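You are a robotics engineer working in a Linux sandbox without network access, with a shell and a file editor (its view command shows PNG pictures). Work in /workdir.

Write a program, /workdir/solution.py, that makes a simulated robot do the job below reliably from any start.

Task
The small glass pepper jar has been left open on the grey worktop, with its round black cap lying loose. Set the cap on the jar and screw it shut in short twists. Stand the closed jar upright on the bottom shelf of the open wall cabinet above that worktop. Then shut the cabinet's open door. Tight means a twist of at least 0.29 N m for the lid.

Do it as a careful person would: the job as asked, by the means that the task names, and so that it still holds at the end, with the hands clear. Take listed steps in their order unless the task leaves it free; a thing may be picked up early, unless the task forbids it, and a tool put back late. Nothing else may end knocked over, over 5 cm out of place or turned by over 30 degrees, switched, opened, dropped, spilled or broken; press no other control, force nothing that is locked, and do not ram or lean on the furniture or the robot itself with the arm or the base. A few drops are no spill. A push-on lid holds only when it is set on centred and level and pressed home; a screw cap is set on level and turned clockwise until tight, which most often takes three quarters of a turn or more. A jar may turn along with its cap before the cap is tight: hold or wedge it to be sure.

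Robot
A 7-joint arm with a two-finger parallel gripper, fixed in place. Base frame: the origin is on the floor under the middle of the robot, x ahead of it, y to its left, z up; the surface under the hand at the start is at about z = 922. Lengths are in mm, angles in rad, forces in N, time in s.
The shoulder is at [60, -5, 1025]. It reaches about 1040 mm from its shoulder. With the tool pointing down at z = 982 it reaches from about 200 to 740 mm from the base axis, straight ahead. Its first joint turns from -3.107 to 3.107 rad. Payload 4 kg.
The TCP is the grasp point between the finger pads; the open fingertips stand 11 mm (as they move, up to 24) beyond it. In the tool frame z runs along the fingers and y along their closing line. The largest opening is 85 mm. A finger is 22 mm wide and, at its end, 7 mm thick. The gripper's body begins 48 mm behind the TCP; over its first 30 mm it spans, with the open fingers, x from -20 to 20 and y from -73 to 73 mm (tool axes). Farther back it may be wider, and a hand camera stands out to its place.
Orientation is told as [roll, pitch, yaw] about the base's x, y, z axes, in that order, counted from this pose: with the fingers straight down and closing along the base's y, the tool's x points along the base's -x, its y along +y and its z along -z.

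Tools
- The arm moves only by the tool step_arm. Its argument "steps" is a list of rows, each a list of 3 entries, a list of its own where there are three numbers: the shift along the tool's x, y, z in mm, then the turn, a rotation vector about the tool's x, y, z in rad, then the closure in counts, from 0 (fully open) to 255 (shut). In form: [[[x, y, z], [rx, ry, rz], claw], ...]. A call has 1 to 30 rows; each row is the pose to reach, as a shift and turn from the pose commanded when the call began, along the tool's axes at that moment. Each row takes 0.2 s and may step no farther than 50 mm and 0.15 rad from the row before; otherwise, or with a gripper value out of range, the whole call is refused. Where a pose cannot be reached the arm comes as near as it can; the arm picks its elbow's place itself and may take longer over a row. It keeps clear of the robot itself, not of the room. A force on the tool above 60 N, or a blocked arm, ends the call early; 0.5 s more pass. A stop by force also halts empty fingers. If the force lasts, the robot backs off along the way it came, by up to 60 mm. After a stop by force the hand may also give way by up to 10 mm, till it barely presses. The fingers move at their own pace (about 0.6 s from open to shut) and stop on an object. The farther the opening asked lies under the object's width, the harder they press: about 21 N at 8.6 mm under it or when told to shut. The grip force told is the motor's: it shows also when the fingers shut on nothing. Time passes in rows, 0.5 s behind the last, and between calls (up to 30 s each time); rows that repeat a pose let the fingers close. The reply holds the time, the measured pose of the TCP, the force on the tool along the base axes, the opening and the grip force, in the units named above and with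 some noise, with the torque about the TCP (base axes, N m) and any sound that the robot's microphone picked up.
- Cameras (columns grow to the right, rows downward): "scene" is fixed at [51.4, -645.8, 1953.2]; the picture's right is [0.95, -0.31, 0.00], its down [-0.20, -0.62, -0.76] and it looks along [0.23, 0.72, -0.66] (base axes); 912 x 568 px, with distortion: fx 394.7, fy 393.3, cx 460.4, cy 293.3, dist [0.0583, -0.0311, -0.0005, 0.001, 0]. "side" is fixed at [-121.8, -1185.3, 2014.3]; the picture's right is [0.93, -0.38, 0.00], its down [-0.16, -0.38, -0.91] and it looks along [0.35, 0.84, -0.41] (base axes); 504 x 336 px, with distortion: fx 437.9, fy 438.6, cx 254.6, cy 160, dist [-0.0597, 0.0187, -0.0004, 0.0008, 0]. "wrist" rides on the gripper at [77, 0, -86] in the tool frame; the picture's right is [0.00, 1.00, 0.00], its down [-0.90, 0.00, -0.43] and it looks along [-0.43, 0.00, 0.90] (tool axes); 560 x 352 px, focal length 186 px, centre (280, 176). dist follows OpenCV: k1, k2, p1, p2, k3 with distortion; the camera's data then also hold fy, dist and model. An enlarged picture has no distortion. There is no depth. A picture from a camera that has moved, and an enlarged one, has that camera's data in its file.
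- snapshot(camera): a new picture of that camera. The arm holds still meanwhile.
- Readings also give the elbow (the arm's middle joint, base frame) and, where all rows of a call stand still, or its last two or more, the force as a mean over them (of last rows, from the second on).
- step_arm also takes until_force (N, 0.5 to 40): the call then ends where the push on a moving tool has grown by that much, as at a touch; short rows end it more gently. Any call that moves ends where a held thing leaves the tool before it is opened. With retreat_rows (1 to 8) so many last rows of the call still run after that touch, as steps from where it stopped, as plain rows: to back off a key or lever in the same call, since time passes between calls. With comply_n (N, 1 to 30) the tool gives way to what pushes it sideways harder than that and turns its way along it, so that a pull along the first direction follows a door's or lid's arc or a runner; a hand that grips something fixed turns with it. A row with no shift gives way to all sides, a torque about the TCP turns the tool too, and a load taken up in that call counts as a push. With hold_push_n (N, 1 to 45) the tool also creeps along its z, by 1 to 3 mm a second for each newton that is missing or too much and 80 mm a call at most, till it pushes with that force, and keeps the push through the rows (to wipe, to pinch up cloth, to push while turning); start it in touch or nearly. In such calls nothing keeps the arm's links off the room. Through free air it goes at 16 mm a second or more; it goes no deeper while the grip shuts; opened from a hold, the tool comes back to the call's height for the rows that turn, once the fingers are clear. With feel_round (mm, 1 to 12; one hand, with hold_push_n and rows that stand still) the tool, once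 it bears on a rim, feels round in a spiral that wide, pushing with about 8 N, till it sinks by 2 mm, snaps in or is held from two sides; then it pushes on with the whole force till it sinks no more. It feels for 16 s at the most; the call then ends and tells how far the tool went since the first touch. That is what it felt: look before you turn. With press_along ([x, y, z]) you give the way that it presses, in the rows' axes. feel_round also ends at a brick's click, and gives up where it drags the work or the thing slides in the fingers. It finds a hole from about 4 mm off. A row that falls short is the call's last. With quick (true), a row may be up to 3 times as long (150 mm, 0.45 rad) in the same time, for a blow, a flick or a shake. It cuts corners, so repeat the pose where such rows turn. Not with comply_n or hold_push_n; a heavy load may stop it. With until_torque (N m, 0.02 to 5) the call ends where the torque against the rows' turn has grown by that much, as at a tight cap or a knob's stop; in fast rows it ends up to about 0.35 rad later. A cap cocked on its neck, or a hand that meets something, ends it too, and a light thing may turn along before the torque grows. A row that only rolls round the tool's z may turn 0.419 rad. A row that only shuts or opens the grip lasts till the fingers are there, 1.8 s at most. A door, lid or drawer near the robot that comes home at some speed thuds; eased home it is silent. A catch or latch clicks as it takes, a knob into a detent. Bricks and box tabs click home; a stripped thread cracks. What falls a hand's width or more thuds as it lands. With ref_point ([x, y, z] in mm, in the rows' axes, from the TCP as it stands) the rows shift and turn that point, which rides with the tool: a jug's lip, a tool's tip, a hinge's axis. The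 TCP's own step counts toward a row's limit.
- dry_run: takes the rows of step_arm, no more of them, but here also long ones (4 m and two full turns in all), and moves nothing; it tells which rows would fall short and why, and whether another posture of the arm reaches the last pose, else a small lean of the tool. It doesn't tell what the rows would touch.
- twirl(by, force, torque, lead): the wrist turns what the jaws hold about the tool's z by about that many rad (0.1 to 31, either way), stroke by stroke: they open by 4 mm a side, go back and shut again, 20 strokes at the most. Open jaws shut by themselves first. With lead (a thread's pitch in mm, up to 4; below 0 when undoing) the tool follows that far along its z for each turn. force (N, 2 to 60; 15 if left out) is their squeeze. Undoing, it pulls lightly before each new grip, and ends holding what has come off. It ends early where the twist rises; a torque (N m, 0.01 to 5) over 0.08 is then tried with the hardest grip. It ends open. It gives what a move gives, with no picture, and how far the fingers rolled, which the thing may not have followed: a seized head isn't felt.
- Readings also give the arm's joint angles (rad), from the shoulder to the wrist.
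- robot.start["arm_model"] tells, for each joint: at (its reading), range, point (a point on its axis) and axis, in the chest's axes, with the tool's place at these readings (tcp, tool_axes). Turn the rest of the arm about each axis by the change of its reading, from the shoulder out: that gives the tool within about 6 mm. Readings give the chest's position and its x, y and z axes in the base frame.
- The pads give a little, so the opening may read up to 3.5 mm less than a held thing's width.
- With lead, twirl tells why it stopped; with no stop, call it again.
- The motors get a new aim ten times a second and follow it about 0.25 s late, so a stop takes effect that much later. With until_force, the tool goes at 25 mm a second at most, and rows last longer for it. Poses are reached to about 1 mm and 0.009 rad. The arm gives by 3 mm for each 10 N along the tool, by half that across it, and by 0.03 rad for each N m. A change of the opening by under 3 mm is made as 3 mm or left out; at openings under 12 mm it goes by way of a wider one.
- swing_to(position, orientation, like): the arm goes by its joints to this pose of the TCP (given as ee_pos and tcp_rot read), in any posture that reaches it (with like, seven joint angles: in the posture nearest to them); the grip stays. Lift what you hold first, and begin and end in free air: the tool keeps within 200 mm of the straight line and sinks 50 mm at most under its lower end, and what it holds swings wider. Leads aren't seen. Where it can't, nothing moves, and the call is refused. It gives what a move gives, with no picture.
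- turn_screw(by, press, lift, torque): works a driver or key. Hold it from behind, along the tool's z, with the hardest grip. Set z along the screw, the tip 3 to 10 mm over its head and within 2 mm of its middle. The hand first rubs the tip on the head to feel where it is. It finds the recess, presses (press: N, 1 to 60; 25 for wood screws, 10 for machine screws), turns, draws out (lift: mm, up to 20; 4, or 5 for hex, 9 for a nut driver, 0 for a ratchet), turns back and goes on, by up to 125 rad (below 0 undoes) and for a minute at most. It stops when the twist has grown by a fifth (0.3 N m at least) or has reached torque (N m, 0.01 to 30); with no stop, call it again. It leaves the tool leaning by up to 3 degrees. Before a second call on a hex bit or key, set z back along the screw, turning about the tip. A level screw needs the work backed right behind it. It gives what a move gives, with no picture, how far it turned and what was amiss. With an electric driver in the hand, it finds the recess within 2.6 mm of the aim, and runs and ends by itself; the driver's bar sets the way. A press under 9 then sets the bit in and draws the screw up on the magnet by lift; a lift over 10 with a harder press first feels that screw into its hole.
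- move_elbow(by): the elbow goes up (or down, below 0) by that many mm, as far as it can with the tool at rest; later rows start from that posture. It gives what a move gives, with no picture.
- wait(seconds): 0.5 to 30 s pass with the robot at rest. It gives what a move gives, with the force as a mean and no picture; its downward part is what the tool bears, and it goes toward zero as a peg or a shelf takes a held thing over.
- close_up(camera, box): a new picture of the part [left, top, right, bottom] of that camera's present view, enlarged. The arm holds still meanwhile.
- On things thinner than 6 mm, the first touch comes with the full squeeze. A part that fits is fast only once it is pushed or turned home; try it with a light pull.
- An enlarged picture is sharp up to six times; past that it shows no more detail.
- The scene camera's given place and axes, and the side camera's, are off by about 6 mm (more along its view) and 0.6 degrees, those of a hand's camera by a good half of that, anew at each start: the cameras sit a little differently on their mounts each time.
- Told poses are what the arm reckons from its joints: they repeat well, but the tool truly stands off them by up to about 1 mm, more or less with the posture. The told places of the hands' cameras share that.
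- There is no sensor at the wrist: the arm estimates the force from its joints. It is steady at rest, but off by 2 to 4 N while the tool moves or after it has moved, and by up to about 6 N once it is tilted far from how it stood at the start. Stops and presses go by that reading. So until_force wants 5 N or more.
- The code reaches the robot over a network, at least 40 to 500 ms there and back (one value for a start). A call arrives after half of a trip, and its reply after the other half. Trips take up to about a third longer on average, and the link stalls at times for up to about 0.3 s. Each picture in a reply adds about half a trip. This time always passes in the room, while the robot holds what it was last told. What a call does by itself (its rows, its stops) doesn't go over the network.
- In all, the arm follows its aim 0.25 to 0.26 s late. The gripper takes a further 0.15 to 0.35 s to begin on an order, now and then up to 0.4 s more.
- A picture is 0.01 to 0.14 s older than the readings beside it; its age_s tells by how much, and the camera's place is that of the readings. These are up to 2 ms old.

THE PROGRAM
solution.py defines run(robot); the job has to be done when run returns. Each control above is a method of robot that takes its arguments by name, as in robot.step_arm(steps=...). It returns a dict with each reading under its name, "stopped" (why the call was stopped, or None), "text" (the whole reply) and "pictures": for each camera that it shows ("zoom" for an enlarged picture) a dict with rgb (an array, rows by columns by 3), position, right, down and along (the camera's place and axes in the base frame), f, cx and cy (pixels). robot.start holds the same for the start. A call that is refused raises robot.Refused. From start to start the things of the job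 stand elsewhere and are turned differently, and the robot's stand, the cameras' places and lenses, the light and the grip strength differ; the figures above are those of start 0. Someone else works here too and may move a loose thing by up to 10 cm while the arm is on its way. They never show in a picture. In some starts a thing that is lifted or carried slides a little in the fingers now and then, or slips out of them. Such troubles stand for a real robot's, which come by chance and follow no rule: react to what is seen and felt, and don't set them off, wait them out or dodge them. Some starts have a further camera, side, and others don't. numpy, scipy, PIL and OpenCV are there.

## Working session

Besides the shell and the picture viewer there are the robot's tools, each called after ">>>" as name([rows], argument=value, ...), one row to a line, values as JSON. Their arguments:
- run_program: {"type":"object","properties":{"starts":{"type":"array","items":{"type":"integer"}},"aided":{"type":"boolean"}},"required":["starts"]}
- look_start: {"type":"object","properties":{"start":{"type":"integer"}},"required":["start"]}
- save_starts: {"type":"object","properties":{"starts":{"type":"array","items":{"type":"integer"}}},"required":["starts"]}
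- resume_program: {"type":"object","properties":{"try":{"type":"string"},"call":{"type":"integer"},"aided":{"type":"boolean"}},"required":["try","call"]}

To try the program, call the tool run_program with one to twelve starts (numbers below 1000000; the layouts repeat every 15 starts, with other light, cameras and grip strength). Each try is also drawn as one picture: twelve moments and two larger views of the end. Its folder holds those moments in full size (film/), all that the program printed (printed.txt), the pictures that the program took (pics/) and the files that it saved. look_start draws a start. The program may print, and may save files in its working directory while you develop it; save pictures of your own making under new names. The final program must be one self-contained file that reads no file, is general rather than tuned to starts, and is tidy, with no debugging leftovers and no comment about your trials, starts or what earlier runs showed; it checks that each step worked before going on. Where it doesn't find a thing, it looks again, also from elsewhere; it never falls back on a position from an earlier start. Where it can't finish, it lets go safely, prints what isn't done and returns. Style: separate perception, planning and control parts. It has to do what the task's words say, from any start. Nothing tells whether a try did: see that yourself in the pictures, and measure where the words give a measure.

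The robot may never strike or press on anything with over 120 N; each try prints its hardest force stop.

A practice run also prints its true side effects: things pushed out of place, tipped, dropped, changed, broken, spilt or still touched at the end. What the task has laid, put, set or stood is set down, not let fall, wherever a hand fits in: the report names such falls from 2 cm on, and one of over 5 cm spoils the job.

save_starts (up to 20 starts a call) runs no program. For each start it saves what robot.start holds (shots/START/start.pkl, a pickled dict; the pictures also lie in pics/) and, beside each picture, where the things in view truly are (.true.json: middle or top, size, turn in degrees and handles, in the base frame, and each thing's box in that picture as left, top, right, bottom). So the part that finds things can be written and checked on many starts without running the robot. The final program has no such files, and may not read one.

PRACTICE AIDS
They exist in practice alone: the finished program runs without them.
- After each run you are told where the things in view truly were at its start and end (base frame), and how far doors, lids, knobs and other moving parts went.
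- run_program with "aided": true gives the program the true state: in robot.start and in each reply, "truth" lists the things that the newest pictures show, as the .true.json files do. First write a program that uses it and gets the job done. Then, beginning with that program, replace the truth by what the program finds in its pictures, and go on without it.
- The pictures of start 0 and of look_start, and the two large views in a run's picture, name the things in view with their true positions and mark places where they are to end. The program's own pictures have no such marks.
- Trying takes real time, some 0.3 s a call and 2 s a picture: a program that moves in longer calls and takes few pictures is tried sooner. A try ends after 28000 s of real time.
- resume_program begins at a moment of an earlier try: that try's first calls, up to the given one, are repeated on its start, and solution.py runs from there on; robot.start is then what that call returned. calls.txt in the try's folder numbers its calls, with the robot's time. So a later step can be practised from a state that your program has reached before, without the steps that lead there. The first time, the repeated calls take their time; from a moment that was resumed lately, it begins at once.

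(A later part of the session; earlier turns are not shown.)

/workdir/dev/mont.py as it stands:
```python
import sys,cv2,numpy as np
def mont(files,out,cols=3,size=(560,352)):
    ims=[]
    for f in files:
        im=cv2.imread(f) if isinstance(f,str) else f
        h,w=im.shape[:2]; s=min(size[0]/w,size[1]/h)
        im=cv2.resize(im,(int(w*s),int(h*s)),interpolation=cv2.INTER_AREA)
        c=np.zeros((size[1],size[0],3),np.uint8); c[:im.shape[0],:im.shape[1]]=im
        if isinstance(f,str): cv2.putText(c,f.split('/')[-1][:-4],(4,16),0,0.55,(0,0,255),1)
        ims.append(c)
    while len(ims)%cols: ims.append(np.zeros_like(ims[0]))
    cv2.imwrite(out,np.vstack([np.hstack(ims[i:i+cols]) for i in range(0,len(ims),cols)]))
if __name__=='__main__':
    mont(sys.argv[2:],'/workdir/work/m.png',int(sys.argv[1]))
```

```bash
cd /workdir && cat src/p2_planning.py
```

```text
# ======================================================================================
# Planning
# ======================================================================================

# Boxes (x0, x1, y0, y1, z0, z1) in the kitchen frame.
FURNITURE = np.array([
    [WORKTOP_FRONT, 300, WORKTOP_RIGHT, WORKTOP_LEFT, 0, WORKTOP_Z],
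    [280, 400, -1500, 1200, 0, 2400],                    # wall
    [-450, 300, 8, 800, 0, 940],                         # range
    [-370, 300, 170, 800, 0, 990],                       # what lies on it
    [-100, 300, 170, 800, 0, 1240],
    [190, 300, 8, 800, 0, 1170],                         # its back panel
    [110, 300, -1100, -760, 0, 1210],                    # far corner of the worktop
    [-2000, 300, -2000, 2000, 0, 905],                   # all that stands on the floor
    [20, 300, -556, 0, CABINET_Z, SHELF_Z],              # bottom shelf
    [190, 300, -556, 0, SHELF_Z, 1540],                  # crockery at its back
    [20, 300, -556, 0, 1630, DOOR_TOP],                  # upper shelves
    [0, 300, -18, 0, CABINET_Z, DOOR_TOP],               # left side
    [0, 300, -1120, -556, CABINET_Z, DOOR_TOP],          # right half
    [-38, 0, -605, -575, 1425, 1560],                    # its handle
    [-10, 300, 0, 800, 1650, DOOR_TOP],                  # cabinet over the range
], float)

# Boxes in the coordinates of door_points: the leaf and its handle.
DOOR = np.array([[0, DOOR_WIDTH, -DOOR_THICKNESS, 0, CABINET_Z, DOOR_TOP],
                 [505, 530, 0, 40, 1422, 1555]], float)

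# Boxes in the base frame: the robot's camera mast, its head, and the unseen room behind.
STAND = np.array([[-60, -15, 135, 175, 700, 1520],
                  [-65, 35, 105, 190, 1520, 1600],
                  [-2000, -350, -2000, 2000, 0, 2400]], float)

# Spheres (x, y, z, radius) in the tool frame that cover the hand and the open fingers.
HAND = np.array([[0, 0, -255, 50], [0, 0, -205, 50], [0, 0, -160, 52], [0, 0, -118, 48],
                 [0, 0, -82, 42], [60, 25, -165, 36], [60, -25, -165, 36], [77, 0, -95, 32],
                 [-42, 0, -110, 22], [0, 48, -62, 30], [0, -48, -62, 30]], float)
FINGERS = np.array([[0, 52, -25, 20], [0, -52, -25, 20], [0, 47, 0, 16], [0, -47, 0, 16]], float)


def box_distance(points, boxes):
    """Distance from each point to the nearest box, below zero inside one."""
    gap = np.maximum(boxes[:, 0::2] - points[..., None, :], points[..., None, :] - boxes[:, 1::2])
    return (np.linalg.norm(np.maximum(gap, 0), axis=-1) + np.minimum(gap.max(-1), 0)).min(-1)


class Kinematics:
    """The arm's chain of joints. All methods take an array of postures, one to a row."""

    def __init__(self, start):
        model, chest = start["arm_model"], np.array(start["chest position"])
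        self.zero, self.limits = np.array(model["at"]), np.array(model["range"])
        self.points = np.array(model["point"]) + chest
        self.axes = np.array(model["axis"]) / np.linalg.norm(model["axis"], axis=1)[:, None]
        self.tcp = np.array(model["tcp"]) + chest
        self.tool = Rotation.from_matrix(np.array(model["tool_axes"]).T).as_matrix()
        self.shoulder = np.array([*self.points[0, :2], self.points[1, 2]])

    def forward(self, q):
        """The tool's place and orientation, and a point and the axis of each joint."""
        rot, shift = np.tile(np.eye(3), (len(q), 1, 1)), np.zeros((len(q), 3))
        points, axes = [], []
        for i, (point, axis) in enumerate(zip(self.points, self.axes)):
            points.append(rot @ point + shift)
            axes.append(rot @ axis)
            rot = rot @ turn(np.outer(q[:, i] - self.zero[i], axis))
            shift = points[-1] - rot @ point
        return rot @ self.tcp + shift, rot @ self.tool, np.stack(points, 1), np.stack(axes, 1)

    def pose(self, posture):
        pos, rot, _, _ = self.forward(posture[None])
        return Pose(pos[0], rot[0])

    def solve(self, q, pose, rounds, elbow_rise=None):
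        """Bring postures to a pose by the least joint motion; also tells which got there.

        With elbow_rise, each round also raises the elbows by that much.
        """
        for _ in range(rounds):
            pos, rot, points, axes = self.forward(q)
            spin = Rotation.from_matrix(pose.rot @ rot.transpose(0, 2, 1)).as_rotvec()
            error = np.hstack([(pose.pos - pos) / 1000, spin])
            jacobian = np.concatenate([np.cross(axes, pos[:, None] - points) / 1000, axes], 2)
            if elbow_rise is not None:
                lever = np.cross(axes, points[:, 3:4] - points)[..., 2:] / 1000
                jacobian = np.concatenate([jacobian, lever * (np.arange(7) < 3)[:, None]], 2)
                error = np.column_stack([error, elbow_rise / 1000])
            normal = jacobian.transpose(0, 2, 1) @ jacobian + 1e-5 * np.eye(error.shape[1])
            change = (jacobian @ np.linalg.solve(normal, error[..., None]))[..., 0]
            q = q + change / np.maximum(1, np.abs(change).max(1, keepdims=True) / 0.4)
        return q, np.linalg.norm(error[:, :6], axis=1) < 2e-3

    def freedom(self, q):
        """How far the joints are from their limits, and the elbow from being stretched out."""
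        ends = np.minimum(q - self.limits[:, 0], self.limits[:, 1] - q).min(1)
        return np.minimum(ends, q[:, 3] - 0.25)

    def elbow_room(self, q):
        """swing_to keeps to a given posture only if its elbow is high: how much higher it is."""
        pos, _, points, _ = self.forward(q)
        return points[:, 3, 2] - np.maximum(pos[:, 2] - 85, self.shoulder[2] + 135)


class Planner:
    """Chooses postures and routes that keep the arm clear of the room."""

    def __init__(self, kinematics, kitchen):
        self.arm, self.kitchen = kinematics, kitchen
        self.random = np.random.default_rng(0)
        self.worktop_empty = False

    def clearance(self, q, door=None, things=None):
        """Least gap of the links and of the hand.

        At work, things lists (place, radius, height) of what is to be kept clear of, and the
        fingers are left out. On the way, the arm stays above all that may stand on the worktop.
        """
        pos, rot, points, _ = self.arm.forward(q)
        shoulder, elbow, wrist = points[:, 1], points[:, 3], points[:, 5]
        links = [shoulder + k * (elbow - shoulder) for k in (0.4, 0.55, 0.7, 0.85, 1.0)]
        links += [elbow + k * (wrist - elbow) for k in (0.2, 0.4, 0.6, 0.8, 1.0)]
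        hand = np.vstack([HAND, FINGERS]) if things is None else HAND
        centres = np.concatenate([np.stack(links, 1),
                                  pos[:, None] + hand[:, :3] @ rot.transpose(0, 2, 1)], 1)
        radii = np.r_[50, 50, 50, 55, 65, 55, 48, 48, 50, 55, hand[:, 3]]
        inside = self.kitchen.from_base(centres)
        door_axes = door_points(self.kitchen.door if door is None else door, np.eye(3))
        gaps = np.minimum(box_distance(inside, FURNITURE), box_distance(centres, STAND))
        gaps = np.minimum(gaps, box_distance(inside @ door_axes.T, DOOR))
        if things is None and not self.worktop_empty:
            gaps = np.minimum(gaps, box_distance(inside, FURNITURE[:1] + [30, 0, 0, -60, 0, 95]))
        for place, radius, height in things or ():
            aside = np.linalg.norm(centres[..., :2] - place[:2], axis=-1) - radius
            above = centres[..., 2] - WORKTOP_Z - height
            gaps = np.minimum(gaps, np.hypot(np.maximum(aside, 0), np.maximum(above, 0)))
        column = np.stack([shoulder - k * UP for k in (0, 70, 140)] + links[:2], 1)
        to_column = np.linalg.norm(centres[:, len(links):, None] - column[:, None], axis=-1).min(-1)
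        gaps[:, len(links):] = np.minimum(gaps[:, len(links):], to_column - 75)
        gaps -= radii
        return gaps[:, :len(links)].min(1), gaps[:, len(links):].min(1)

    def ease(self, q, door=None, things=()):
        """1 where there is ample room, 0 at a collision or a joint's end."""
        links, hand = self.clearance(q, door, things)
        return np.minimum.reduce([links / 50, hand / 8, self.arm.freedom(q) / 0.25, np.ones(len(q))])

    def rehearse(self, q, poses, things=(), doors=None):
        """Follow straight lines through the poses as step_arm does, from each posture.

        Gives the least ease on the way, and the last postures.
        """
        ease = np.ones(len(q))
        for i, goal in enumerate(poses):
            door = None if doors is None else doors[i]
            for pose in straight_line(poses[max(i - 1, 0)], goal, 40, 0.2):
                q, reached = self.arm.solve(q, pose, 3)
                ease = np.minimum(ease, np.where(reached, self.ease(q, door, things), -1))
        return ease, q

    def raise_elbow(self, q, pose, things=()):
        """Postures at the same pose that a swing can end in, and the least ease between."""
        rise, ease = np.maximum(-self.arm.elbow_room(q), 0), np.ones(len(q))
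        for _ in range(8 if rise.any() else 0):
            q, _ = self.arm.solve(q, pose, 1, rise / 8)
            q, _ = self.arm.solve(q, pose, 1)
            ease = np.minimum(ease, self.ease(q, None, things))
        return q, np.where(self.arm.elbow_room(q) > -10, ease, -1)

    def postures(self, pose, now):
        """A spread of postures that put the tool at the pose."""
        azimuth = bearing(pose.pos - 300 * pose.rot[:, 2] - self.arm.shoulder)
        swivel = np.repeat(np.linspace(-1.8, 1.8, 19), 3)
        seeds = np.zeros((len(swivel), 7))
        seeds[:, 0], seeds[:, 1], seeds[:, 2] = azimuth + swivel, 0.3 + 0.3 * swivel ** 2, swivel
        seeds[:, 3], seeds[:, 5] = 1.6, np.tile([1.2, -1.0, -0.3], 19)
        q, reached = self.arm.solve(np.vstack([seeds, now]), pose, 25)
        q = (q[reached] + np.pi) % (2 * np.pi) - np.pi
        flipped = q * [1, 1, 1, 1, 1, -1, 1] - np.pi * np.sign(q) * [0, 0, 0, 0, 1, 0, 1]
        q = np.vstack([q, flipped])
        return q[self.arm.freedom(q) > 0]

    def best_posture(self, poses, now, things=(), doors=None):
        """The posture at the first pose from which the others are best followed, and its ease."""
        q = self.postures(poses[0], now)
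        if not len(q):
            return None, -1.0
        ease, _ = self.rehearse(q, poses, things, doors)
        ease = np.minimum(ease, self.raise_elbow(q, poses[0], things)[1])
        awkward = np.abs(q[:, [2, 4, 6]]).sum(1) + 2 * (q[:, 1] < 0) + 3 * (self.arm.elbow_room(q) < 0)
        best = np.argmax(ease - 0.03 * np.abs(q - now).max(1) - 0.02 * awkward)
        return q[best], float(ease[best])

    def choose(self, options, now, things=(), doors=None):
        """The first list of poses that is followed with ease, else the best, and its posture."""
        best = None, None, 0.1
        for poses in options:
            posture, ease = self.best_posture(poses, now, things, doors)
            if ease > best[2] + 0.05:
                best = poses, posture, ease
            if ease > 0.8:
                break
        if best[0] is None:
            raise Trouble("the arm cannot get there")
        return best[:2]

    def route(self, start, goal):
        """Postures between which the arm can swing by its joints, ending at the goal."""
        ends = np.array([start, goal])

        def room(q):
            return np.minimum.reduce([*self.clearance(q), self.arm.elbow_room(q) + 30])

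        room_at_ends = room(ends)

        def clear(q):
            """Less room is asked near the ends of the way, if they have less themselves."""
            asked = room_at_ends - 3 + 50 * cdist(q[:, :6], ends[:, :6], "chebyshev")
            return room(q) >= np.minimum(asked.min(1), 30)

        def free(a, b):
            return clear(np.linspace(a, b, int(np.abs(b - a).max() / 0.03) + 2)).all()

        if free(start, goal):
            return [goal]
        found = []
        for spread in (0.4, 0.5, 0.6, 0.7, 0.8, 0.6, 0.8, 1.0):
            share = self.random.uniform(-0.2, 1.1, (2000, 1)) + self.random.normal(0, 0.2, (2000, 7))
            nodes = start + np.clip(share, 0, 1) * (goal - start)
            nodes += self.random.normal(0, spread, nodes.shape) * self.random.random((2000, 1))
            nodes = nodes[clear(nodes) & (self.arm.freedom(nodes) > 0.05)]
            path = self._shortest_path(np.vstack([ends, nodes]), clear, free)
            if path is not None:
                found.append(self._without_detours(path, free))
            if len(found) == 3:
                break
        if not found:
            raise Trouble("no free way for the arm")
        return min(found, key=lambda path: np.abs(np.diff([start] + path, axis=0))[:, :6].sum())

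    def _shortest_path(self, nodes, clear, free):
        """From the first node to the second, moving elbow, wrist and tool as little as can be."""
        pos, _, points, _ = self.arm.forward(nodes)
        marks = np.hstack([pos / 2, points[:, 3], points[:, 5], 150 * nodes])
        lengths = cdist(marks, marks)
        nearest = np.argsort(lengths, axis=1)[:, 1:11]
        linked = np.zeros(lengths.shape, bool)
        for column in nearest.T:
            linked[np.arange(len(nodes)), column] = clear((nodes + nodes[column]) / 2)
        linked[:2] = lengths[:2] < 300
        lengths *= linked | linked.T
        for _ in range(100):
            _, before = dijkstra(csr_matrix(lengths), indices=1, return_predecessors=True)
            if before[0] < 0:
                break
            path = [0]
            while path[-1] != 1:
                path.append(before[path[-1]])
            blocked = [(a, b) for a, b in zip(path, path[1:]) if not free(nodes[a], nodes[b])]
            if not blocked:
                return nodes[path]
            for a, b in blocked:
                lengths[a, b] = lengths[b, a] = 0
        return None

    @staticmethod
    def _without_detours(path, free):
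        short, i = [], 0
        while i < len(path) - 1:
            i = next(j for j in range(len(path) - 1, i, -1) if j == i + 1 or free(path[i], path[j]))
            short.append(path[i])
        return short


GRIP_HEIGHT = 62.0
HOVER = 85.0
SHELF_DEPTH = 100.0
SURVEYS = [(-430, 0.95), (-230, 1.2), (-630, 1.2), (-560, 0.7), (-280, 0.7)]


def in_parts(route):
    """The postures along a route, after its first, at most about a radian apart."""
    for start, end in zip(route, route[1:]):
        count = int(np.abs((end - start) * [1, 1, 1, 1, 1, 1, 0.5]).max()) + 1
        yield from np.linspace(start, end, count + 1)[1:]


def survey_pose(kitchen, y, dip):
    """Where the wrist camera overlooks the worktop around this distance from the hinge."""
    return Pose(kitchen.to_base([-335, y, 1200]), tool_rot(kitchen.yaw, dip))


def side_approach(place, azimuth, dip):
    """Three poses that lead to a grip on a standing jar: from above, before it, at it."""
    grip = Pose(at_height(place, WORKTOP_Z + GRIP_HEIGHT), tool_rot(azimuth, dip))
    before = shifted(grip, -75 * heading(azimuth) + 25 * UP)
    return [shifted(before, 95 * UP), before, grip]


def working_room(planner, places, cap):
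    """How well a jar at these places can be capped from above: a gap in mm, below 0 if not."""
    inside = planner.kitchen.from_base(np.c_[places, np.zeros(len(places))])
    reach = np.linalg.norm(places - planner.arm.shoulder[:2], axis=1)
    gaps = [reach - 460, 585 - reach, inside[:, 0] - WORKTOP_FRONT - 50, -110 - inside[:, 0],
            -150 - inside[:, 1]]
    if cap is not None:
        gaps.append(np.linalg.norm(places - cap, axis=1) - 105)
    return np.min(gaps, axis=0)


def work_spots(planner, jar, cap):
    """Places for capping the jar, first those that it gets to by a short way past the cap."""
    grid = np.mgrid[WORKTOP_FRONT:0:15, -800:-100:15].reshape(2, -1).T
    spots = planner.kitchen.to_base(np.c_[grid, np.zeros(len(grid))])[:, :2]
    room = working_room(planner, spots, cap)
    way = spots - jar
    length = np.linalg.norm(way, axis=1)
    cost = length - 4 * np.minimum(room, 30)
    if cap is not None:
        share = np.clip(way @ (cap - jar) / np.maximum(length, 1) ** 2, 0, 1)
        passing = np.linalg.norm(jar + share[:, None] * way - cap, axis=1)
        cost += 20 * np.maximum(min(70, np.linalg.norm(cap - jar) - 1) - passing, 0)
    return spots[room > 8][np.argsort(cost[room > 8])]


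def carry_options(planner, jar, spots):
    """Ways to take the jar by its side and bring it to one of the spots."""
    radial = bearing(jar - planner.arm.shoulder[:2])
    for spot in spots[:12:4]:
        swing = bearing(spot - planner.arm.shoulder[:2]) - radial
        for dip in (0.7, 0.5, 0.3):
            for aside in (0, -0.4, 0.4):
                yield (side_approach(jar, radial + aside, dip)
                       + side_approach(spot, radial + aside + swing, dip)[::-1])


def shelving_options(planner, jar):
    """Ways to take the closed jar by its side and stand it on the shelf."""
    kitchen = planner.kitchen
    shoulder = planner.arm.shoulder[:2]
    for aside in (0, 0.3, -0.3, 0.6, -0.6, 0.8, -0.8):
        for dip in (0.2, 0.15):
            approach = side_approach(jar, bearing(jar - shoulder) + aside, dip)
            stand = Pose(kitchen.to_base([SHELF_DEPTH, -290, SHELF_Z + GRIP_HEIGHT]),
                         tool_rot(kitchen.yaw, dip))
            over = shifted(stand, 25 * UP)
            before = shifted(over, -170 * heading(kitchen.yaw))
            yield approach + [shifted(approach[-1], 60 * UP), before, over, stand]


def hooking_poses(neck, azimuth, mouth_in_hand):
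    """Poses that hook the low edge of the tilted cap over the neck and then level the cap.

    The neck nests in the cap's skirt, which centres the light jar.
    """
    ahead_above_tilt = [(4, 8, .2), (4, 3, .2), (4, .7, .2), (4, .7, .2), (2, .7, .2), (0, .7, .2),
                        (-2, .7, .2), (-3.5, .5, .2), (-3.5, -.5, .2), (-3.5, -2, .2),
                        (-3.5, -2.5, .16), (-3.5, -3, .11), (-3, -4, .06), (-2.5, -4.5, .02),
                        (-1.5, -5, 0), (0, -6, 0)]
    poses = []
    for ahead, above, tilt in ahead_above_tilt:
        rot = tool_rot(azimuth, np.pi / 2 + tilt)
        mouth = at_height(neck, WORKTOP_Z + JAR_HEIGHT + above) + ahead * heading(azimuth)
        poses.append(Pose(mouth - rot @ mouth_in_hand, rot))
    return poses


def door_pose(kitchen, angle, gap, reach):
    """Fingers up, their tips this far off the door's outer face, just over its lower edge.

    They start at this reach from the hinge, and slide outward as the door shuts.
    """
    along, out, _ = door_points(angle, np.eye(3))
    shut = np.clip(1 - angle / (np.pi / 2), 0, 1)
    z = UP - (0.1 + 0.55 * shut) * out + (0.05 + 0.1 * shut) * along
    z /= np.linalg.norm(z)
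    x = out - (out @ z) * z
    x /= np.linalg.norm(x)
    corner = door_points(angle, [reach + (460 - reach) * shut ** 3, gap, CABINET_Z + 30])
    return Pose(kitchen.to_base(corner + 11 * x - 22 * z),
                kitchen.rot @ np.column_stack([x, np.cross(z, x), z]))


def door_path(kitchen, angles, reach):
    """Poses that come up from under the open door to its outer face and follow it shut."""
    beside = door_pose(kitchen, angles[0], 50, reach)
    rot = turn(0.68 * kitchen.rot @ door_points(angles[0], [0, 1, 0])) @ beside.rot
    under = Pose(at_height(beside.pos + 285 * (rot[:, 2] - beside.rot[:, 2]), CABINET_Z - 48), rot)
    return [under, beside] + [door_pose(kitchen, angle, 0, reach) for angle in angles]
```

```bash
cd /workdir && cat src/p1a_view.py src/p1b_kitchen.py src/p1c_things.py
```

```text
# ======================================================================================
# Perception
# ======================================================================================

class View:
    """A picture with its camera. A mount is the camera's shift and turn in its own axes.

    For the wrist camera, the gripper's opening tells what part of the picture the hand hides.
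    """

    def __init__(self, picture, opening=None):
        self.opening = opening
        self.rgb = np.ascontiguousarray(picture["rgb"], np.uint8)
        self.told_position = np.array(picture["position"], float)
        axes = np.array([picture[name] for name in ("right", "down", "along")], float).T
        self.told_axes = Rotation.from_matrix(axes).as_matrix()
        self.focal = np.array([picture["f"], picture.get("fy", picture["f"])], float)
        self.centre = np.array([picture["cx"], picture["cy"]], float) - 0.5
        self.distortion = picture.get("dist")
        self.size = np.array(self.rgb.shape[1::-1])
        self.remount(np.zeros(6))

    def remount(self, mount):
        self.position = self.told_position + self.told_axes @ mount[:3]
        self.axes = self.told_axes @ turn(mount[3:])
        return self

    def project(self, points):
        """Pixels of points, pixels to a mm there, and which points are in the picture."""
        local = (points - self.position) @ self.axes
        depth = np.maximum(local[..., 2], 1.0)
        flat = local[..., :2] / depth[..., None]
        seen = local[..., 2] > 20
        if self.distortion is not None:
            seen &= (np.abs(flat) < 0.65 * self.size / self.focal).all(-1)
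            square = np.minimum((flat ** 2).sum(-1, keepdims=True), 4)
            flat = flat * (1 + self.distortion[0] * square + self.distortion[1] * square ** 2)
        if self.opening is not None:
            aside, down = np.abs(flat[..., 0]), flat[..., 1]
            past_fingers = down < 0.1 + 0.45 * np.maximum(aside - 0.6, 0)
            if self.opening > 55:
                seen &= past_fingers | ((aside < self.opening / 250) & (down < 0.6))
            else:
                seen &= past_fingers & ((down < 0) | (aside > 0.3))
        pixels = flat * self.focal + self.centre
        seen &= ((pixels > 2) & (pixels < self.size - 3)).all(-1)
        return pixels, self.focal[0] / depth, seen

    def at(self, image, pixels, *layer):
        """The values of an image of this view at the nearest pixels."""
        column, row = np.moveaxis(np.clip(pixels + 0.5, 0, self.size - 1).astype(int), -1, 0)
        return image[(*layer, row, column)]

    @cached_property
    def slopes(self):
        """Change of the colours' logarithms per pixel, to the right and downward."""
        tone = cv2.GaussianBlur(np.log(self.rgb.astype(np.float32) + 25), (0, 0), 1.0)
        return [cv2.Sobel(tone, cv2.CV_32F, dx, 1 - dx) / 8 for dx in (1, 0)]

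    @cached_property
    def edge_distances(self):
        """For twelve directions, each pixel's distance from an edge that runs so; then any."""
        right, down = self.slopes
        strongest = np.argmax(np.hypot(right, down), axis=2)[..., None]
        right, down = (np.take_along_axis(slope, strongest, 2)[..., 0] for slope in (right, down))
        level = max(4 * np.percentile(np.hypot(right, down), 25), 0.009)
        edges = cv2.Canny(*((1e4 * slope).astype(np.int16) for slope in (right, down)),
                          1e4 * level, 1.8e4 * level, L2gradient=True) > 0
        direction = np.arctan2(right, -down)
        masks = [edges & (np.abs(np.sin(direction - k * np.pi / 12)) < 0.25) for k in range(12)]
        return np.array([cv2.distanceTransform(np.uint8(~mask), cv2.DIST_L2, 5)
                         for mask in masks + [edges]])

    def edge_match(self, lines, tolerance):
        """For points along lines: 1 on an edge that runs their way, 0 a tolerance (mm) away."""
        pixels, scale, seen = self.project(lines)
        way = np.gradient(pixels, axis=-2)
        layer = np.rint(np.arctan2(way[..., 1], way[..., 0]) * 12 / np.pi).astype(int) % 12
        distance = self.at(self.edge_distances, pixels, layer)
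        return np.maximum(1 - distance / (1 + tolerance * scale), 0), seen


def lines(ends, count):
    ends = np.array(ends, float)
    return np.linspace(ends[:, 0], ends[:, 1], count, axis=1)


# Straight edges in the kitchen frame, and lines across the worktop that are free of edges.
WORKTOP_EDGES = lines([[(WORKTOP_FRONT, 0, WORKTOP_Z), (WORKTOP_FRONT, -300, WORKTOP_Z)],
                       [(WORKTOP_FRONT, -300, WORKTOP_Z), (WORKTOP_FRONT, -800, WORKTOP_Z)],
                       [(-335, WORKTOP_LEFT, WORKTOP_Z), (-100, WORKTOP_LEFT, WORKTOP_Z)],
                       [(-80, WORKTOP_LEFT, WORKTOP_Z), (260, WORKTOP_LEFT, WORKTOP_Z)]], 10)
ROOM_EDGES = lines([[(305, 0, WORKTOP_Z), (305, -1000, WORKTOP_Z)],
                    [(322, 0, 1022), (322, -1000, 1022)],
                    [(10, -10, CABINET_Z), (10, -10, 1900)],
                    [(0, -556, CABINET_Z), (0, -556, 1900)],
                    [(0, -556, CABINET_Z), (0, -1110, CABINET_Z)],
                    [(22, -30, SHELF_Z), (22, -500, SHELF_Z)],
                    [(25, -30, 1650), (25, -500, 1650)],
                    [(-30, -590, 1445), (-30, -590, 1535)]], 10)
WORKTOP_INSIDE = lines([[(-315, -22, WORKTOP_Z), (-315, -700, WORKTOP_Z)],
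                        [(-315, -22, WORKTOP_Z), (0, -22, WORKTOP_Z)]], 10)


def placed(points, places):
    """Points of the kitchen frame in the base frame, for each place (x, y, yaw) of that frame."""
    rots = turn(np.outer(places[:, 2], UP))
    origins = np.c_[places[:, :2], np.zeros(len(places))]
    return np.einsum("nij,lpj->nlpi", rots, points) + origins[:, None, None]


def kitchen_scores(views, places, tolerance):
    """How well the furniture's edges fit the pictures, for each place of the kitchen frame."""
    scores = np.zeros(len(places))
    for first in range(0, len(places), 4000):
        some, score = places[first:first + 4000], scores[first:first + 4000]
        edges = placed(np.vstack([WORKTOP_EDGES, ROOM_EDGES]), some)
        inside = placed(WORKTOP_INSIDE, some)
        for view in views:
            if view.opening is not None:
                match, seen = view.edge_match(edges[:, :len(WORKTOP_EDGES)], tolerance)
                score += 2 * ((match - 0.15) * seen).sum((1, 2))
                pixels, scale, seen = view.project(inside)
                score -= ((view.at(view.edge_distances[-1], pixels) < 12 * scale) & seen).sum((1, 2))
            else:
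                match, seen = view.edge_match(edges, max(tolerance, 25))
                score += ((match - 0.3) * seen).sum((1, 2))
    return scores


def refine_kitchen(views, place):
    """The best place of the kitchen frame near a given one, and its score."""
    steps = np.mgrid[-3:4, -3:4, -3:4].reshape(3, -1).T
    pivot = np.array([[[-200.0, -300.0, 0.0]]])
    for step, tolerance in ((8, 18), (3, 8), (1, 5)):
        places = place + steps * [step, step, step / 700]
        middle = placed(pivot, places * [0, 0, 1])[:, 0, 0, :2]
        places[:, :2] -= middle - middle.mean(0)
        scores = kitchen_scores(views, places, tolerance)
        place = places[np.argmax(scores)]
    return place, scores.max()


def search_kitchen(views):
    """The place of the kitchen frame, among all that have the robot stand before the worktop."""
    stands = np.mgrid[-1000:-500:25, -900:200:25, -1.6:1.6:0.05].reshape(3, -1).T
    origins = -(turn(np.outer(stands[:, 2], UP)) @ (stands * [1, 1, 0])[..., None])[..., 0]
    places = np.c_[origins[:, :2], stands[:, 2]]
    scores, found = kitchen_scores(views, places, 40), []
    for _ in range(6):
        best = np.argmax(scores)
        found.append(refine_kitchen(views, places[best]))
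        scores[(np.abs(places - places[best]) < [45, 45, 0.12]).all(1)] = -np.inf
    return max(found, key=lambda pair: pair[1])


def door_angle(views, kitchen):
    """How far the door stands open, by the slope of its lower edge, and how well that fits."""
    angles, scores = np.radians(np.arange(45, 106)), 0
    for view in views:
        face = -DOOR_THICKNESS if kitchen.from_base(view.position)[1] < 0 else 0
        edge = np.linspace((15, face, CABINET_Z), (DOOR_WIDTH, face, CABINET_Z), 60)
        edges = kitchen.to_base([door_points(angle, edge) for angle in angles])
        match, seen = view.edge_match(edges[:, None] + np.arange(-30, 31, 1.5)[:, None, None] * UP, 2.5)
        scores = scores + ((match - 0.15) * seen).sum(-1).max(1)
    best = np.argmax(scores - 15 * np.abs(angles - np.pi / 2))
    return angles[best], scores[best]


def solid(*rings):
    """Points on a convex solid of revolution, given by rings of (radius, height)."""
    round_ = np.linspace(0, 2 * np.pi, 90, endpoint=False)
    return np.vstack([np.c_[r * np.cos(round_), r * np.sin(round_), np.full(90, z)] for r, z in rings])


CAP = [solid((19.5, 0), (19.5, 16), (19.1, 17.2), (18, 18))]
JAR_BODY = solid((19, 0), (21.5, 3), (21.5, 72), (19, 79))
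OPEN_JAR = [JAR_BODY, solid((17, 82), (17, 100))]
CLOSED_JAR = [JAR_BODY, CAP[0] + (CLOSED_HEIGHT - CAP_HEIGHT) * UP]


def outline(view, shape, place, spacing):
    """Points of a shape that lie on its outline in a view, and the outward normals there."""
    hulls, points, normals = [], [], []
    for part in shape:
        pixels, scale, _ = view.project(part + place)
        loop = cv2.convexHull(np.float32(pixels), returnPoints=False)[:, 0]
        loop = np.r_[loop, loop[0]]
        sides = np.diff(pixels[loop], axis=0)
        run = np.r_[0, np.cumsum(np.linalg.norm(sides, axis=1))]
        marks = np.arange(0, run[-1], max(spacing * scale.mean(), run[-1] / 200))
        points.append(np.column_stack([np.interp(marks, run, column) for column in part[loop].T]))
        side = sides[np.searchsorted(run, marks, "right") - 1]
        normals.append(side[:, ::-1] * [1, -1] / np.linalg.norm(side, axis=1, keepdims=True))
        hulls.append(np.float32(pixels[loop]))
    owners = np.concatenate([np.full(len(some), k) for k, some in enumerate(points)])
    points, normals = np.vstack(points), np.vstack(normals)
    outside = [all(k == owner or cv2.pointPolygonTest(hull, tuple(pixel), False) < 0
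                   for k, hull in enumerate(hulls))
               for owner, pixel in zip(owners, view.project(points + place)[0])]
    return points[outside], normals[outside]


def outermost_edges(view, pixels, normals, reach):
    """The outermost crisp edge within reach of each pixel along its normal, and if there is one."""
    offsets = np.arange(np.ceil(reach) + 1, -np.ceil(reach) - 1.1, -0.5)
    columns, rows = np.float32(pixels.T[..., None] + normals.T[..., None] * offsets)
    right, down = (cv2.remap(slope, columns, rows, cv2.INTER_LINEAR) for slope in view.slopes)
    slope = np.abs((right * normals[:, :1, None] + down * normals[:, 1:, None]).mean(2))
    before, middle, after = slope[:, :-2], slope[:, 1:-1], slope[:, 2:]
    peaks = (middle > before) & (middle >= after) & (middle > np.maximum(0.3 * middle.max(1, keepdims=True), 0.03))
    first = np.arange(len(pixels)), np.argmax(peaks, axis=1)
    bend = np.minimum(before[first] - 2 * middle[first] + after[first], -1e-9)
    offset = offsets[1:-1][first[1]] - 0.25 * np.clip((before[first] - after[first]) / bend, -1, 1)
    return pixels + offset[:, None] * normals, peaks.any(1)


MOUNT_SPREAD = np.array([3.0, 3.0, 6.0, 0.006, 0.006, 0.006])


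def fit_outline(views, shape, place, mount, spread, keep=None):
    """Fit a shape's outline to close views. Gives its place, the mount and the share that fits.

    The spread tells how far place (three numbers) and mount (six) may be off; 0 holds one fixed.
    keep picks the points of the outline that can be seen.
    """
    guess, change = np.r_[place, mount], np.zeros(9)
    for reach in (6.0, 3.0, 1.5, 1.0):
        state, marks, count = guess + change * spread, [], 0
        for view in views:
            points, normals = outline(view.remount(state[3:]), shape, state[:3], 1.2)
            pixels, scale, seen = view.project(points + state[:3])
            if keep is not None:
                seen &= keep(points)
            edges, found = outermost_edges(view, pixels, normals, reach * scale.mean())
            found &= seen
            marks.append((view, points[found], normals[found] / scale[found, None], edges[found]))
            count += seen.sum()

        def misfit(change):
            state = guess + change * spread
            gaps = [((view.remount(state[3:]).project(points + state[:3])[0] - edges) * normals).sum(1)
                    for view, points, normals, edges in marks]
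            return np.concatenate(gaps)

        def robust_misfit(change):
            gaps, soft = misfit(change), reach / 5
            return np.r_[np.sign(gaps) * soft * np.sqrt(np.log1p((gaps / soft) ** 2)), 0.5 * change]

        change = optimize.least_squares(robust_misfit, change).x
    state = guess + change * spread
    return state[:3], state[3:], (np.abs(misfit(change)) < 0.6).sum() / max(count, 1)


def outline_scores(view, shape, places, keep=None):
    """For each place, what share of a shape's outline shows as a crisp edge if it stands there."""
    scores = np.zeros(len(places))
    right, down = (slope.mean(2) for slope in view.slopes)
    cells = np.unique(np.round(places / 50), axis=0, return_inverse=True)[1].ravel()
    for cell in np.unique(cells[view.project(places)[2] | view.project(places + shape[-1].mean(0))[2]]):
        some = cells == cell
        points, normals = outline(view, shape, places[some].mean(0), 4.0)
        if keep is not None:
            points, normals = points[keep(points)], normals[keep(points)]
        pixels, _, seen = view.project(points + places[some, None])
        across = view.at(right, pixels) * normals[:, 0] + view.at(down, pixels) * normals[:, 1]
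        along = view.at(down, pixels) * normals[:, 0] - view.at(right, pixels) * normals[:, 1]
        edge = across / 0.09 if len(shape) == 1 else np.abs(across) / 0.04
        edge = np.clip(edge, 0, 1) * np.abs(across) ** 2 / (across ** 2 + 2 * along ** 2 + 1e-9)
        scores[some] = (edge * seen).sum(1) / np.maximum(seen.sum(1), 0.75 * len(points))
    return scores


def behind_jar(view, points, jar):
    """Which points are hidden by the jar, or lie in it."""
    heights = np.linspace(0, CLOSED_HEIGHT, 9) + WORKTOP_Z
    share = (heights[:, None] - view.position[2]) / (points[:, 2] - view.position[2])
    passing = view.position[:2] + share[..., None] * (points[:, :2] - view.position[:2])
    return (np.linalg.norm(passing - jar, axis=-1) < JAR_RADIUS).any(0)
```

```bash
cd /workdir && cat src/p1d_eyes.py; cat dev/aid.py; cat dev/lib.py dev/pl.py dev/data.py; ls dev runs shots
```

```text
class Eyes:
    """Takes pictures and finds the kitchen, the jar and the cap in them."""

    def __init__(self, robot):
        self.robot, self.mount, self.calibrated = robot, np.zeros(6), False
        self.kitchen, self.kitchen_views = None, []

    def look(self, opening):
        picture = self.robot.snapshot(camera="wrist")["pictures"]["wrist"]
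        return View(picture, opening).remount(self.mount)

    def look_closer(self, view, points):
        """An enlarged picture of the part of a wrist view that holds these points."""
        pixels, scale, _ = view.project(points)
        low, high = pixels.min(0) - 14 * scale.max(), pixels.max(0) + 14 * scale.max()
        box = np.r_[np.clip(low, 0, view.size - 30), np.clip(high, 30, view.size)]
        picture = self.robot.close_up(camera="wrist", box=box.astype(int).tolist())["pictures"]["zoom"]
        return View(picture, view.opening).remount(self.mount)

    def find_kitchen(self, opening):
        pictures = self.robot.start["pictures"]
        for _ in range(3):
            wrist = View(pictures["wrist"], opening)
            fixed = [View(picture) for name, picture in pictures.items() if name != "wrist"]
            place, score = search_kitchen(fixed + [wrist])
            self.kitchen, self.kitchen_views = Kitchen(*place), [wrist]
            self.kitchen.door, door_score = door_angle(fixed, self.kitchen)
            if score > 45 and door_score > 10:
                return self.kitchen
            pictures = {name: self.robot.snapshot(camera=name)["pictures"][name] for name in pictures}
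        raise Trouble("the worktop and the open cabinet were not found")

    def refine_kitchen(self, view):
        """Improve the kitchen's place with one more wrist view of the worktop."""
        self.kitchen_views = [seen.remount(self.mount) for seen in self.kitchen_views + [view]][-3:]
        kitchen = self.kitchen
        kitchen.place(*refine_kitchen(self.kitchen_views, np.r_[kitchen.origin[:2], kitchen.yaw])[0])

    def spot(self, view, shape, near=None, jar=None):
        """Where a shape stands on the worktop, or None.

        It is first sought near a given place, and never where the jar hides the worktop.
        """
        grid = np.mgrid[WORKTOP_FRONT + 10:WORKTOP_BACK - 10:2, -1000:-10:2, WORKTOP_Z:WORKTOP_Z + 1]
        places = self.kitchen.to_base(grid.reshape(3, -1).T)
        if jar is not None:
            places = places[~behind_jar(view, places + CAP_HEIGHT / 2 * UP, jar)]
        areas = [places]
        if near is not None:
            areas.insert(0, places[np.linalg.norm(places[:, :2] - near, axis=1) < 40])
        for places in areas:
            scores = outline_scores(view, shape, places)
            print("    spot", len(shape), scores.max(initial=0).round(2))
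            if scores.max(initial=0) > (0.75 if shape is CAP else 0.62):
                return places[np.argmax(scores), :2]
        return None

    def locate_jar(self, view, shape, near):
        """The exact place of the jar on the worktop."""
        place = self.spot(view, shape, near)
        if place is None:
            raise Trouble("the jar is not in sight")
        place = at_height(place, WORKTOP_Z)
        close = self.look_closer(view, np.vstack(shape) + place)
        steep = (view.position - place)[2] > np.linalg.norm((view.position - place)[:2])
        spread = np.r_[20, 20, 0 if steep else 2, 0, 0, 0 if self.calibrated else 6, 0, 0, 0]
        place, _, share = fit_outline([close], shape, place, self.mount, spread)
        print("  jar", place, round(share, 2))
        if share < 0.3:
            raise Trouble("the jar's outline does not fit")
        return place[:2]

    def locate_cap(self, view, near, jar, earlier):
        """The exact place of the cap on the worktop.

        The close view is added to the earlier ones; together they tell how the camera sits.
        """
        place = self.spot(view, CAP, near, jar)
        if place is None:
            raise Trouble("the cap is not in sight")
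        place = at_height(place, WORKTOP_Z)
        earlier.append(self.look_closer(view, CAP[0] + place))
        if self.calibrated:
            place, _, share = fit_outline(earlier[-1:], CAP, place, self.mount, np.r_[20, 20, np.zeros(7)])
        else:
            place, mount, share = fit_outline(earlier, CAP, place, self.mount, np.r_[20, 20, 0, MOUNT_SPREAD])
            if share > 0.8:
                self.mount, self.calibrated = mount, len(earlier) == 4
        print("  cap", place, self.mount[:3], np.degrees(self.mount[3:]), round(share, 2))
        if share <= 0.8:
            raise Trouble("the cap has moved")
        return place[:2]

    def cap_on_jar(self, view, jar):
        """The height of the cap's mouth if the cap is on top of the jar, or None."""
        grid = np.mgrid[-8:9, -8:9, CLOSED_HEIGHT - CAP_HEIGHT:JAR_HEIGHT + 3:2].reshape(3, -1).T
        places = at_height(jar, WORKTOP_Z) + grid
        scores = outline_scores(view, CAP, places)
        print("    on jar", scores.max().round(2))
        return places[np.argmax(scores), 2] if scores.max() > 0.75 else None

    def held(self, view, shape, place, tool):
        """Where a held shape is, in the tool's axes. It is sought around the given place."""
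        def between_fingers(points):
            return np.abs(points @ tool.rot[:, 1]) < 15

        close = self.look_closer(view, np.vstack(shape) + place)
        close.opening = None
        places = place + np.mgrid[-14:14.1:0.5, 0:1, -14:14.1:0.5].reshape(3, -1).T @ tool.rot.T
        scores = outline_scores(close, shape, places, between_fingers)
        best = np.argmax(scores - 0.005 * np.linalg.norm(places - place, axis=1))
        place, _, share = fit_outline([close], shape, places[best], self.mount,
                                      np.r_[2, 2, 2, np.zeros(6)], between_fingers)
        print("  held", tool.rot.T @ (place - tool.pos), scores[best].round(2), round(share, 2))
        return tool.rot.T @ (place - tool.pos)

    def jar_on_shelf(self, view, place):
        """Whether the closed jar stands upright on the shelf near this place."""
        places = at_height(place, SHELF_Z) + np.mgrid[-20:21:2, -20:21:2, -6:7:2].reshape(3, -1).T
        print("  on shelf", outline_scores(view, CLOSED_JAR, places).max())
        return outline_scores(view, CLOSED_JAR, places).max() > 0.5

    def door_is_shut(self, view):
        """Whether the door's handle is seen where a shut door has it."""
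        handle = door_points(0, np.linspace((517, 32, 1450), (517, 32, 1530), 20))
        match, seen = view.edge_match(self.kitchen.to_base(handle), 25)
        print("  handle", (match * seen).mean())
        return (match * seen).mean() > 0.4


# ---------------- development only
import json, traceback
np.set_printoptions(suppress=True,precision=2,linewidth=200)
class Spy:
    def __init__(s,robot):
        s._r=robot; s.start=robot.start; s.Refused=robot.Refused; s.n=0; s.truth={}; s.log=open('log.txt','w'); _LOG[:]=[s.log]; s.keep(robot.start)
    def keep(s,r):
        for t in r.get('truth',[]) or []: s.truth[t['name']]=t
    def __getattr__(s,name):
        def call(**k):
            import inspect
            who='/'.join([f.function for f in inspect.stack()[1:6] if f.function not in('step','through','run','<listcomp>','<module>')][:3][::-1])
            s.n+=1
            try: r=getattr(s._r,name)(**k)
            except s.Refused as e:
                print(s.n,who,name,'REFUSED',e,'want',np.array(k.get('like',[])),file=s.log,flush=True); raise
            s.keep(r)
            if 'ee_pos' in r:
                extra=[x for x in r['text'].split('\n') if x.split(':')[0] not in ('clock','ee_pos','tcp_rot','ft_force','moment','gripper_width','grip_force','joint angles','elbow',"joints allow a turn about the tool's z of",'chest position','chest axes')]
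                print(s.n,who,'t',r['clock'],'p',r['ee_pos'],'F',r['ft_force'],'M',r['moment'],'w',r['gripper_width'],r['grip_force'],'q',np.array(r['joint angles']),('want %s'%np.array(k['like'])) if 'like' in k else '',' '.join(extra)[:110],file=s.log,flush=True)
            else:
                T={t['name']:t for t in r.get('truth',[]) or []}
                print(s.n,who,name,k.get('camera'),*[(n,T[n]['centre'],T[n]['yaw'],T[n]['tilt']) for n in ('spice jar','lid') if n in T],T.get('near wall cabinet left door',{}).get('now',''),file=s.log,flush=True)
            return r
        return call
_print=print
def print(*a,**k):
    if 'file' in k or not str(a[0]).startswith('  '): _print(*a,**k)
    if 'file' not in k and _LOG: _print('#',*a,file=_LOG[0],flush=True)
_LOG=[]
_run=run
def run(robot):
    try: _run(Spy(robot))
    except Exception: print(traceback.format_exc()[-700:])
import sys; sys.path.insert(0,'/workdir/dev')
import glob,time
for _f in sorted(glob.glob('/workdir/src/p[0-9]*.py')): exec(compile(open(_f).read(),_f,'exec'))
import data
from mont import mont
np.set_printoptions(suppress=True,precision=2,linewidth=160)
from lib import *
import json
def pic(run,name):
    f=f'/workdir/runs/{run}/pics/{name}'; d=json.load(open(f+'.json')); d['rgb']=cv2.imread(f+'.png')[...,::-1]; return d
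def zooms(run): return sorted(f.split('/')[-1][:-4] for f in glob.glob(f'/workdir/runs/{run}/pics/*_zoom.png'))
def show(v,shape,place,reach=None,k=1):
    im=cv2.resize(v.rgb[...,::-1].copy(),None,fx=k,fy=k,interpolation=cv2.INTER_CUBIC); pts,n=outline(v,shape,place,2); px,sc,seen=v.project(pts+place)
    for p in px: cv2.circle(im,tuple(((p+0.5)*k*16-8).astype(int)),16,(0,0,255),-1,cv2.LINE_AA,4)
    if reach:
        e,ok=outermost_edges(v,px,n,reach*sc.mean())
        for p in e[ok]: cv2.circle(im,tuple(((p+0.5)*k*16-8).astype(int)),16,(0,255,0),-1,cv2.LINE_AA,4)
    return im
import pickle,json,glob,os,numpy as np
def starts(): return sorted(int(os.path.basename(d)) for d in glob.glob('/workdir/shots/*'))
def load(s): return pickle.load(open(f'/workdir/shots/{s}/start.pkl','rb'))
def truth(s):
    seen={}
    for f in glob.glob(f'/workdir/shots/{s}/pics/*.true.json'):
        for t in json.load(open(f))['things']: seen[t['name']]=t
    return seen
def frame(s):
    d=truth(s)['near wall cabinet left door']; p=np.array(d['pivot']); v=p[:2]-np.array(d['centre'][:2])
    yaw=np.arctan2(v[1],v[0])-np.arctan2(9,277)
    return p[0],p[1],round(yaw/np.pi*36)*np.pi/36
def K2B(fr,P):
    P=np.asarray(P,float); c,s=np.cos(fr[2]),np.sin(fr[2])
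    return np.stack([fr[0]+c*P[...,0]-s*P[...,1],fr[1]+s*P[...,0]+c*P[...,1],P[...,2]],-1)
def B2K(fr,P):
    P=np.asarray(P,float); c,s=np.cos(fr[2]),np.sin(fr[2]); x=P[...,0]-fr[0]; y=P[...,1]-fr[1]
    return np.stack([c*x+s*y,-s*x+c*y,P[...,2]],-1)
def proj(c,P):
    d=np.asarray(P,float)-c['position']; z=d@np.array(c['along']); x=d@np.array(c['right'])/z; y=d@np.array(c['down'])/z
    if 'dist' in c:
        k1,k2,p1,p2,k3=c['dist']; r=x*x+y*y; g=1+r*(k1+r*(k2+r*k3))
        x,y=x*g+2*p1*x*y+p2*(r+2*x*x),y*g+p1*(r+2*y*y)+2*p2*x*y
    return np.stack([c['f']*x+c['cx'],c.get('fy',c['f'])*y+c['cy']],-1)
def ray(c,uv):
    import cv2
    K=np.array([[c['f'],0,c['cx']],[0,c.get('fy',c['f']),c['cy']],[0,0,1]])
    n=cv2.undistortPoints(np.array(uv,float).reshape(-1,1,2),K,np.array(c.get('dist',[0]*5),float)).reshape(-1,2)
    return n[:,:1]*c['right']+n[:,1:]*c['down']+c['along']
def onz(c,uv,z):
    d=ray(c,uv); return c['position']+d*((z-c['position'][2])/d[:,2:])
dev:
aid.py
base.py
data.py
e1.py
e2.py
e3.py
e4.py
e5.py
e6.py
e7.py
e8.py
e9.py
kin.py
lib.py
logs.py
mk.sh
mont.py
ortho.py
pl.py
rel.py
t1.py
t10.py
t11.py
t2.py
t3.py
t4.py
t5.py
t6.py
t7.py
t8.py
t9.py
truth_eyes.py
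v1.py
v2.py
v3.py
v4.py
v5.py
v6.py
v7.py
v8.py
v9.py
x1.py
x2.py
x3.py
x4.py
x5.py
x6.py
x7.py
x8.py

runs:
002_start0
003_start0
004_start0
005_start0
006_start0
007_start0
008_start0
009_start0
010_start0
012_start2
013_start3
014_start3
015_start3
016_start3
017_start3
018_start3
019_start1
019_start7
020_start14
020_start15
020_start22
020_start7
021_start7
022_start7
023_start7
024_start0
024_start7
025_start7
026_start1
026_start2
026_start4
026_start7
027_start2
028_start2
029_start105
029_start106
029_start107
029_start108
030_start106
030_start107
030_start109
030_start110
030_start111
030_start112
030_start113
030_start114

shots:
0
1
10
1000
11
12
13
14
15
16
17
18
19
2
20
2001
21
22
23
24
25
26
27
28
29
3
3002
4
4003
5
5004
6
7
8
9
```

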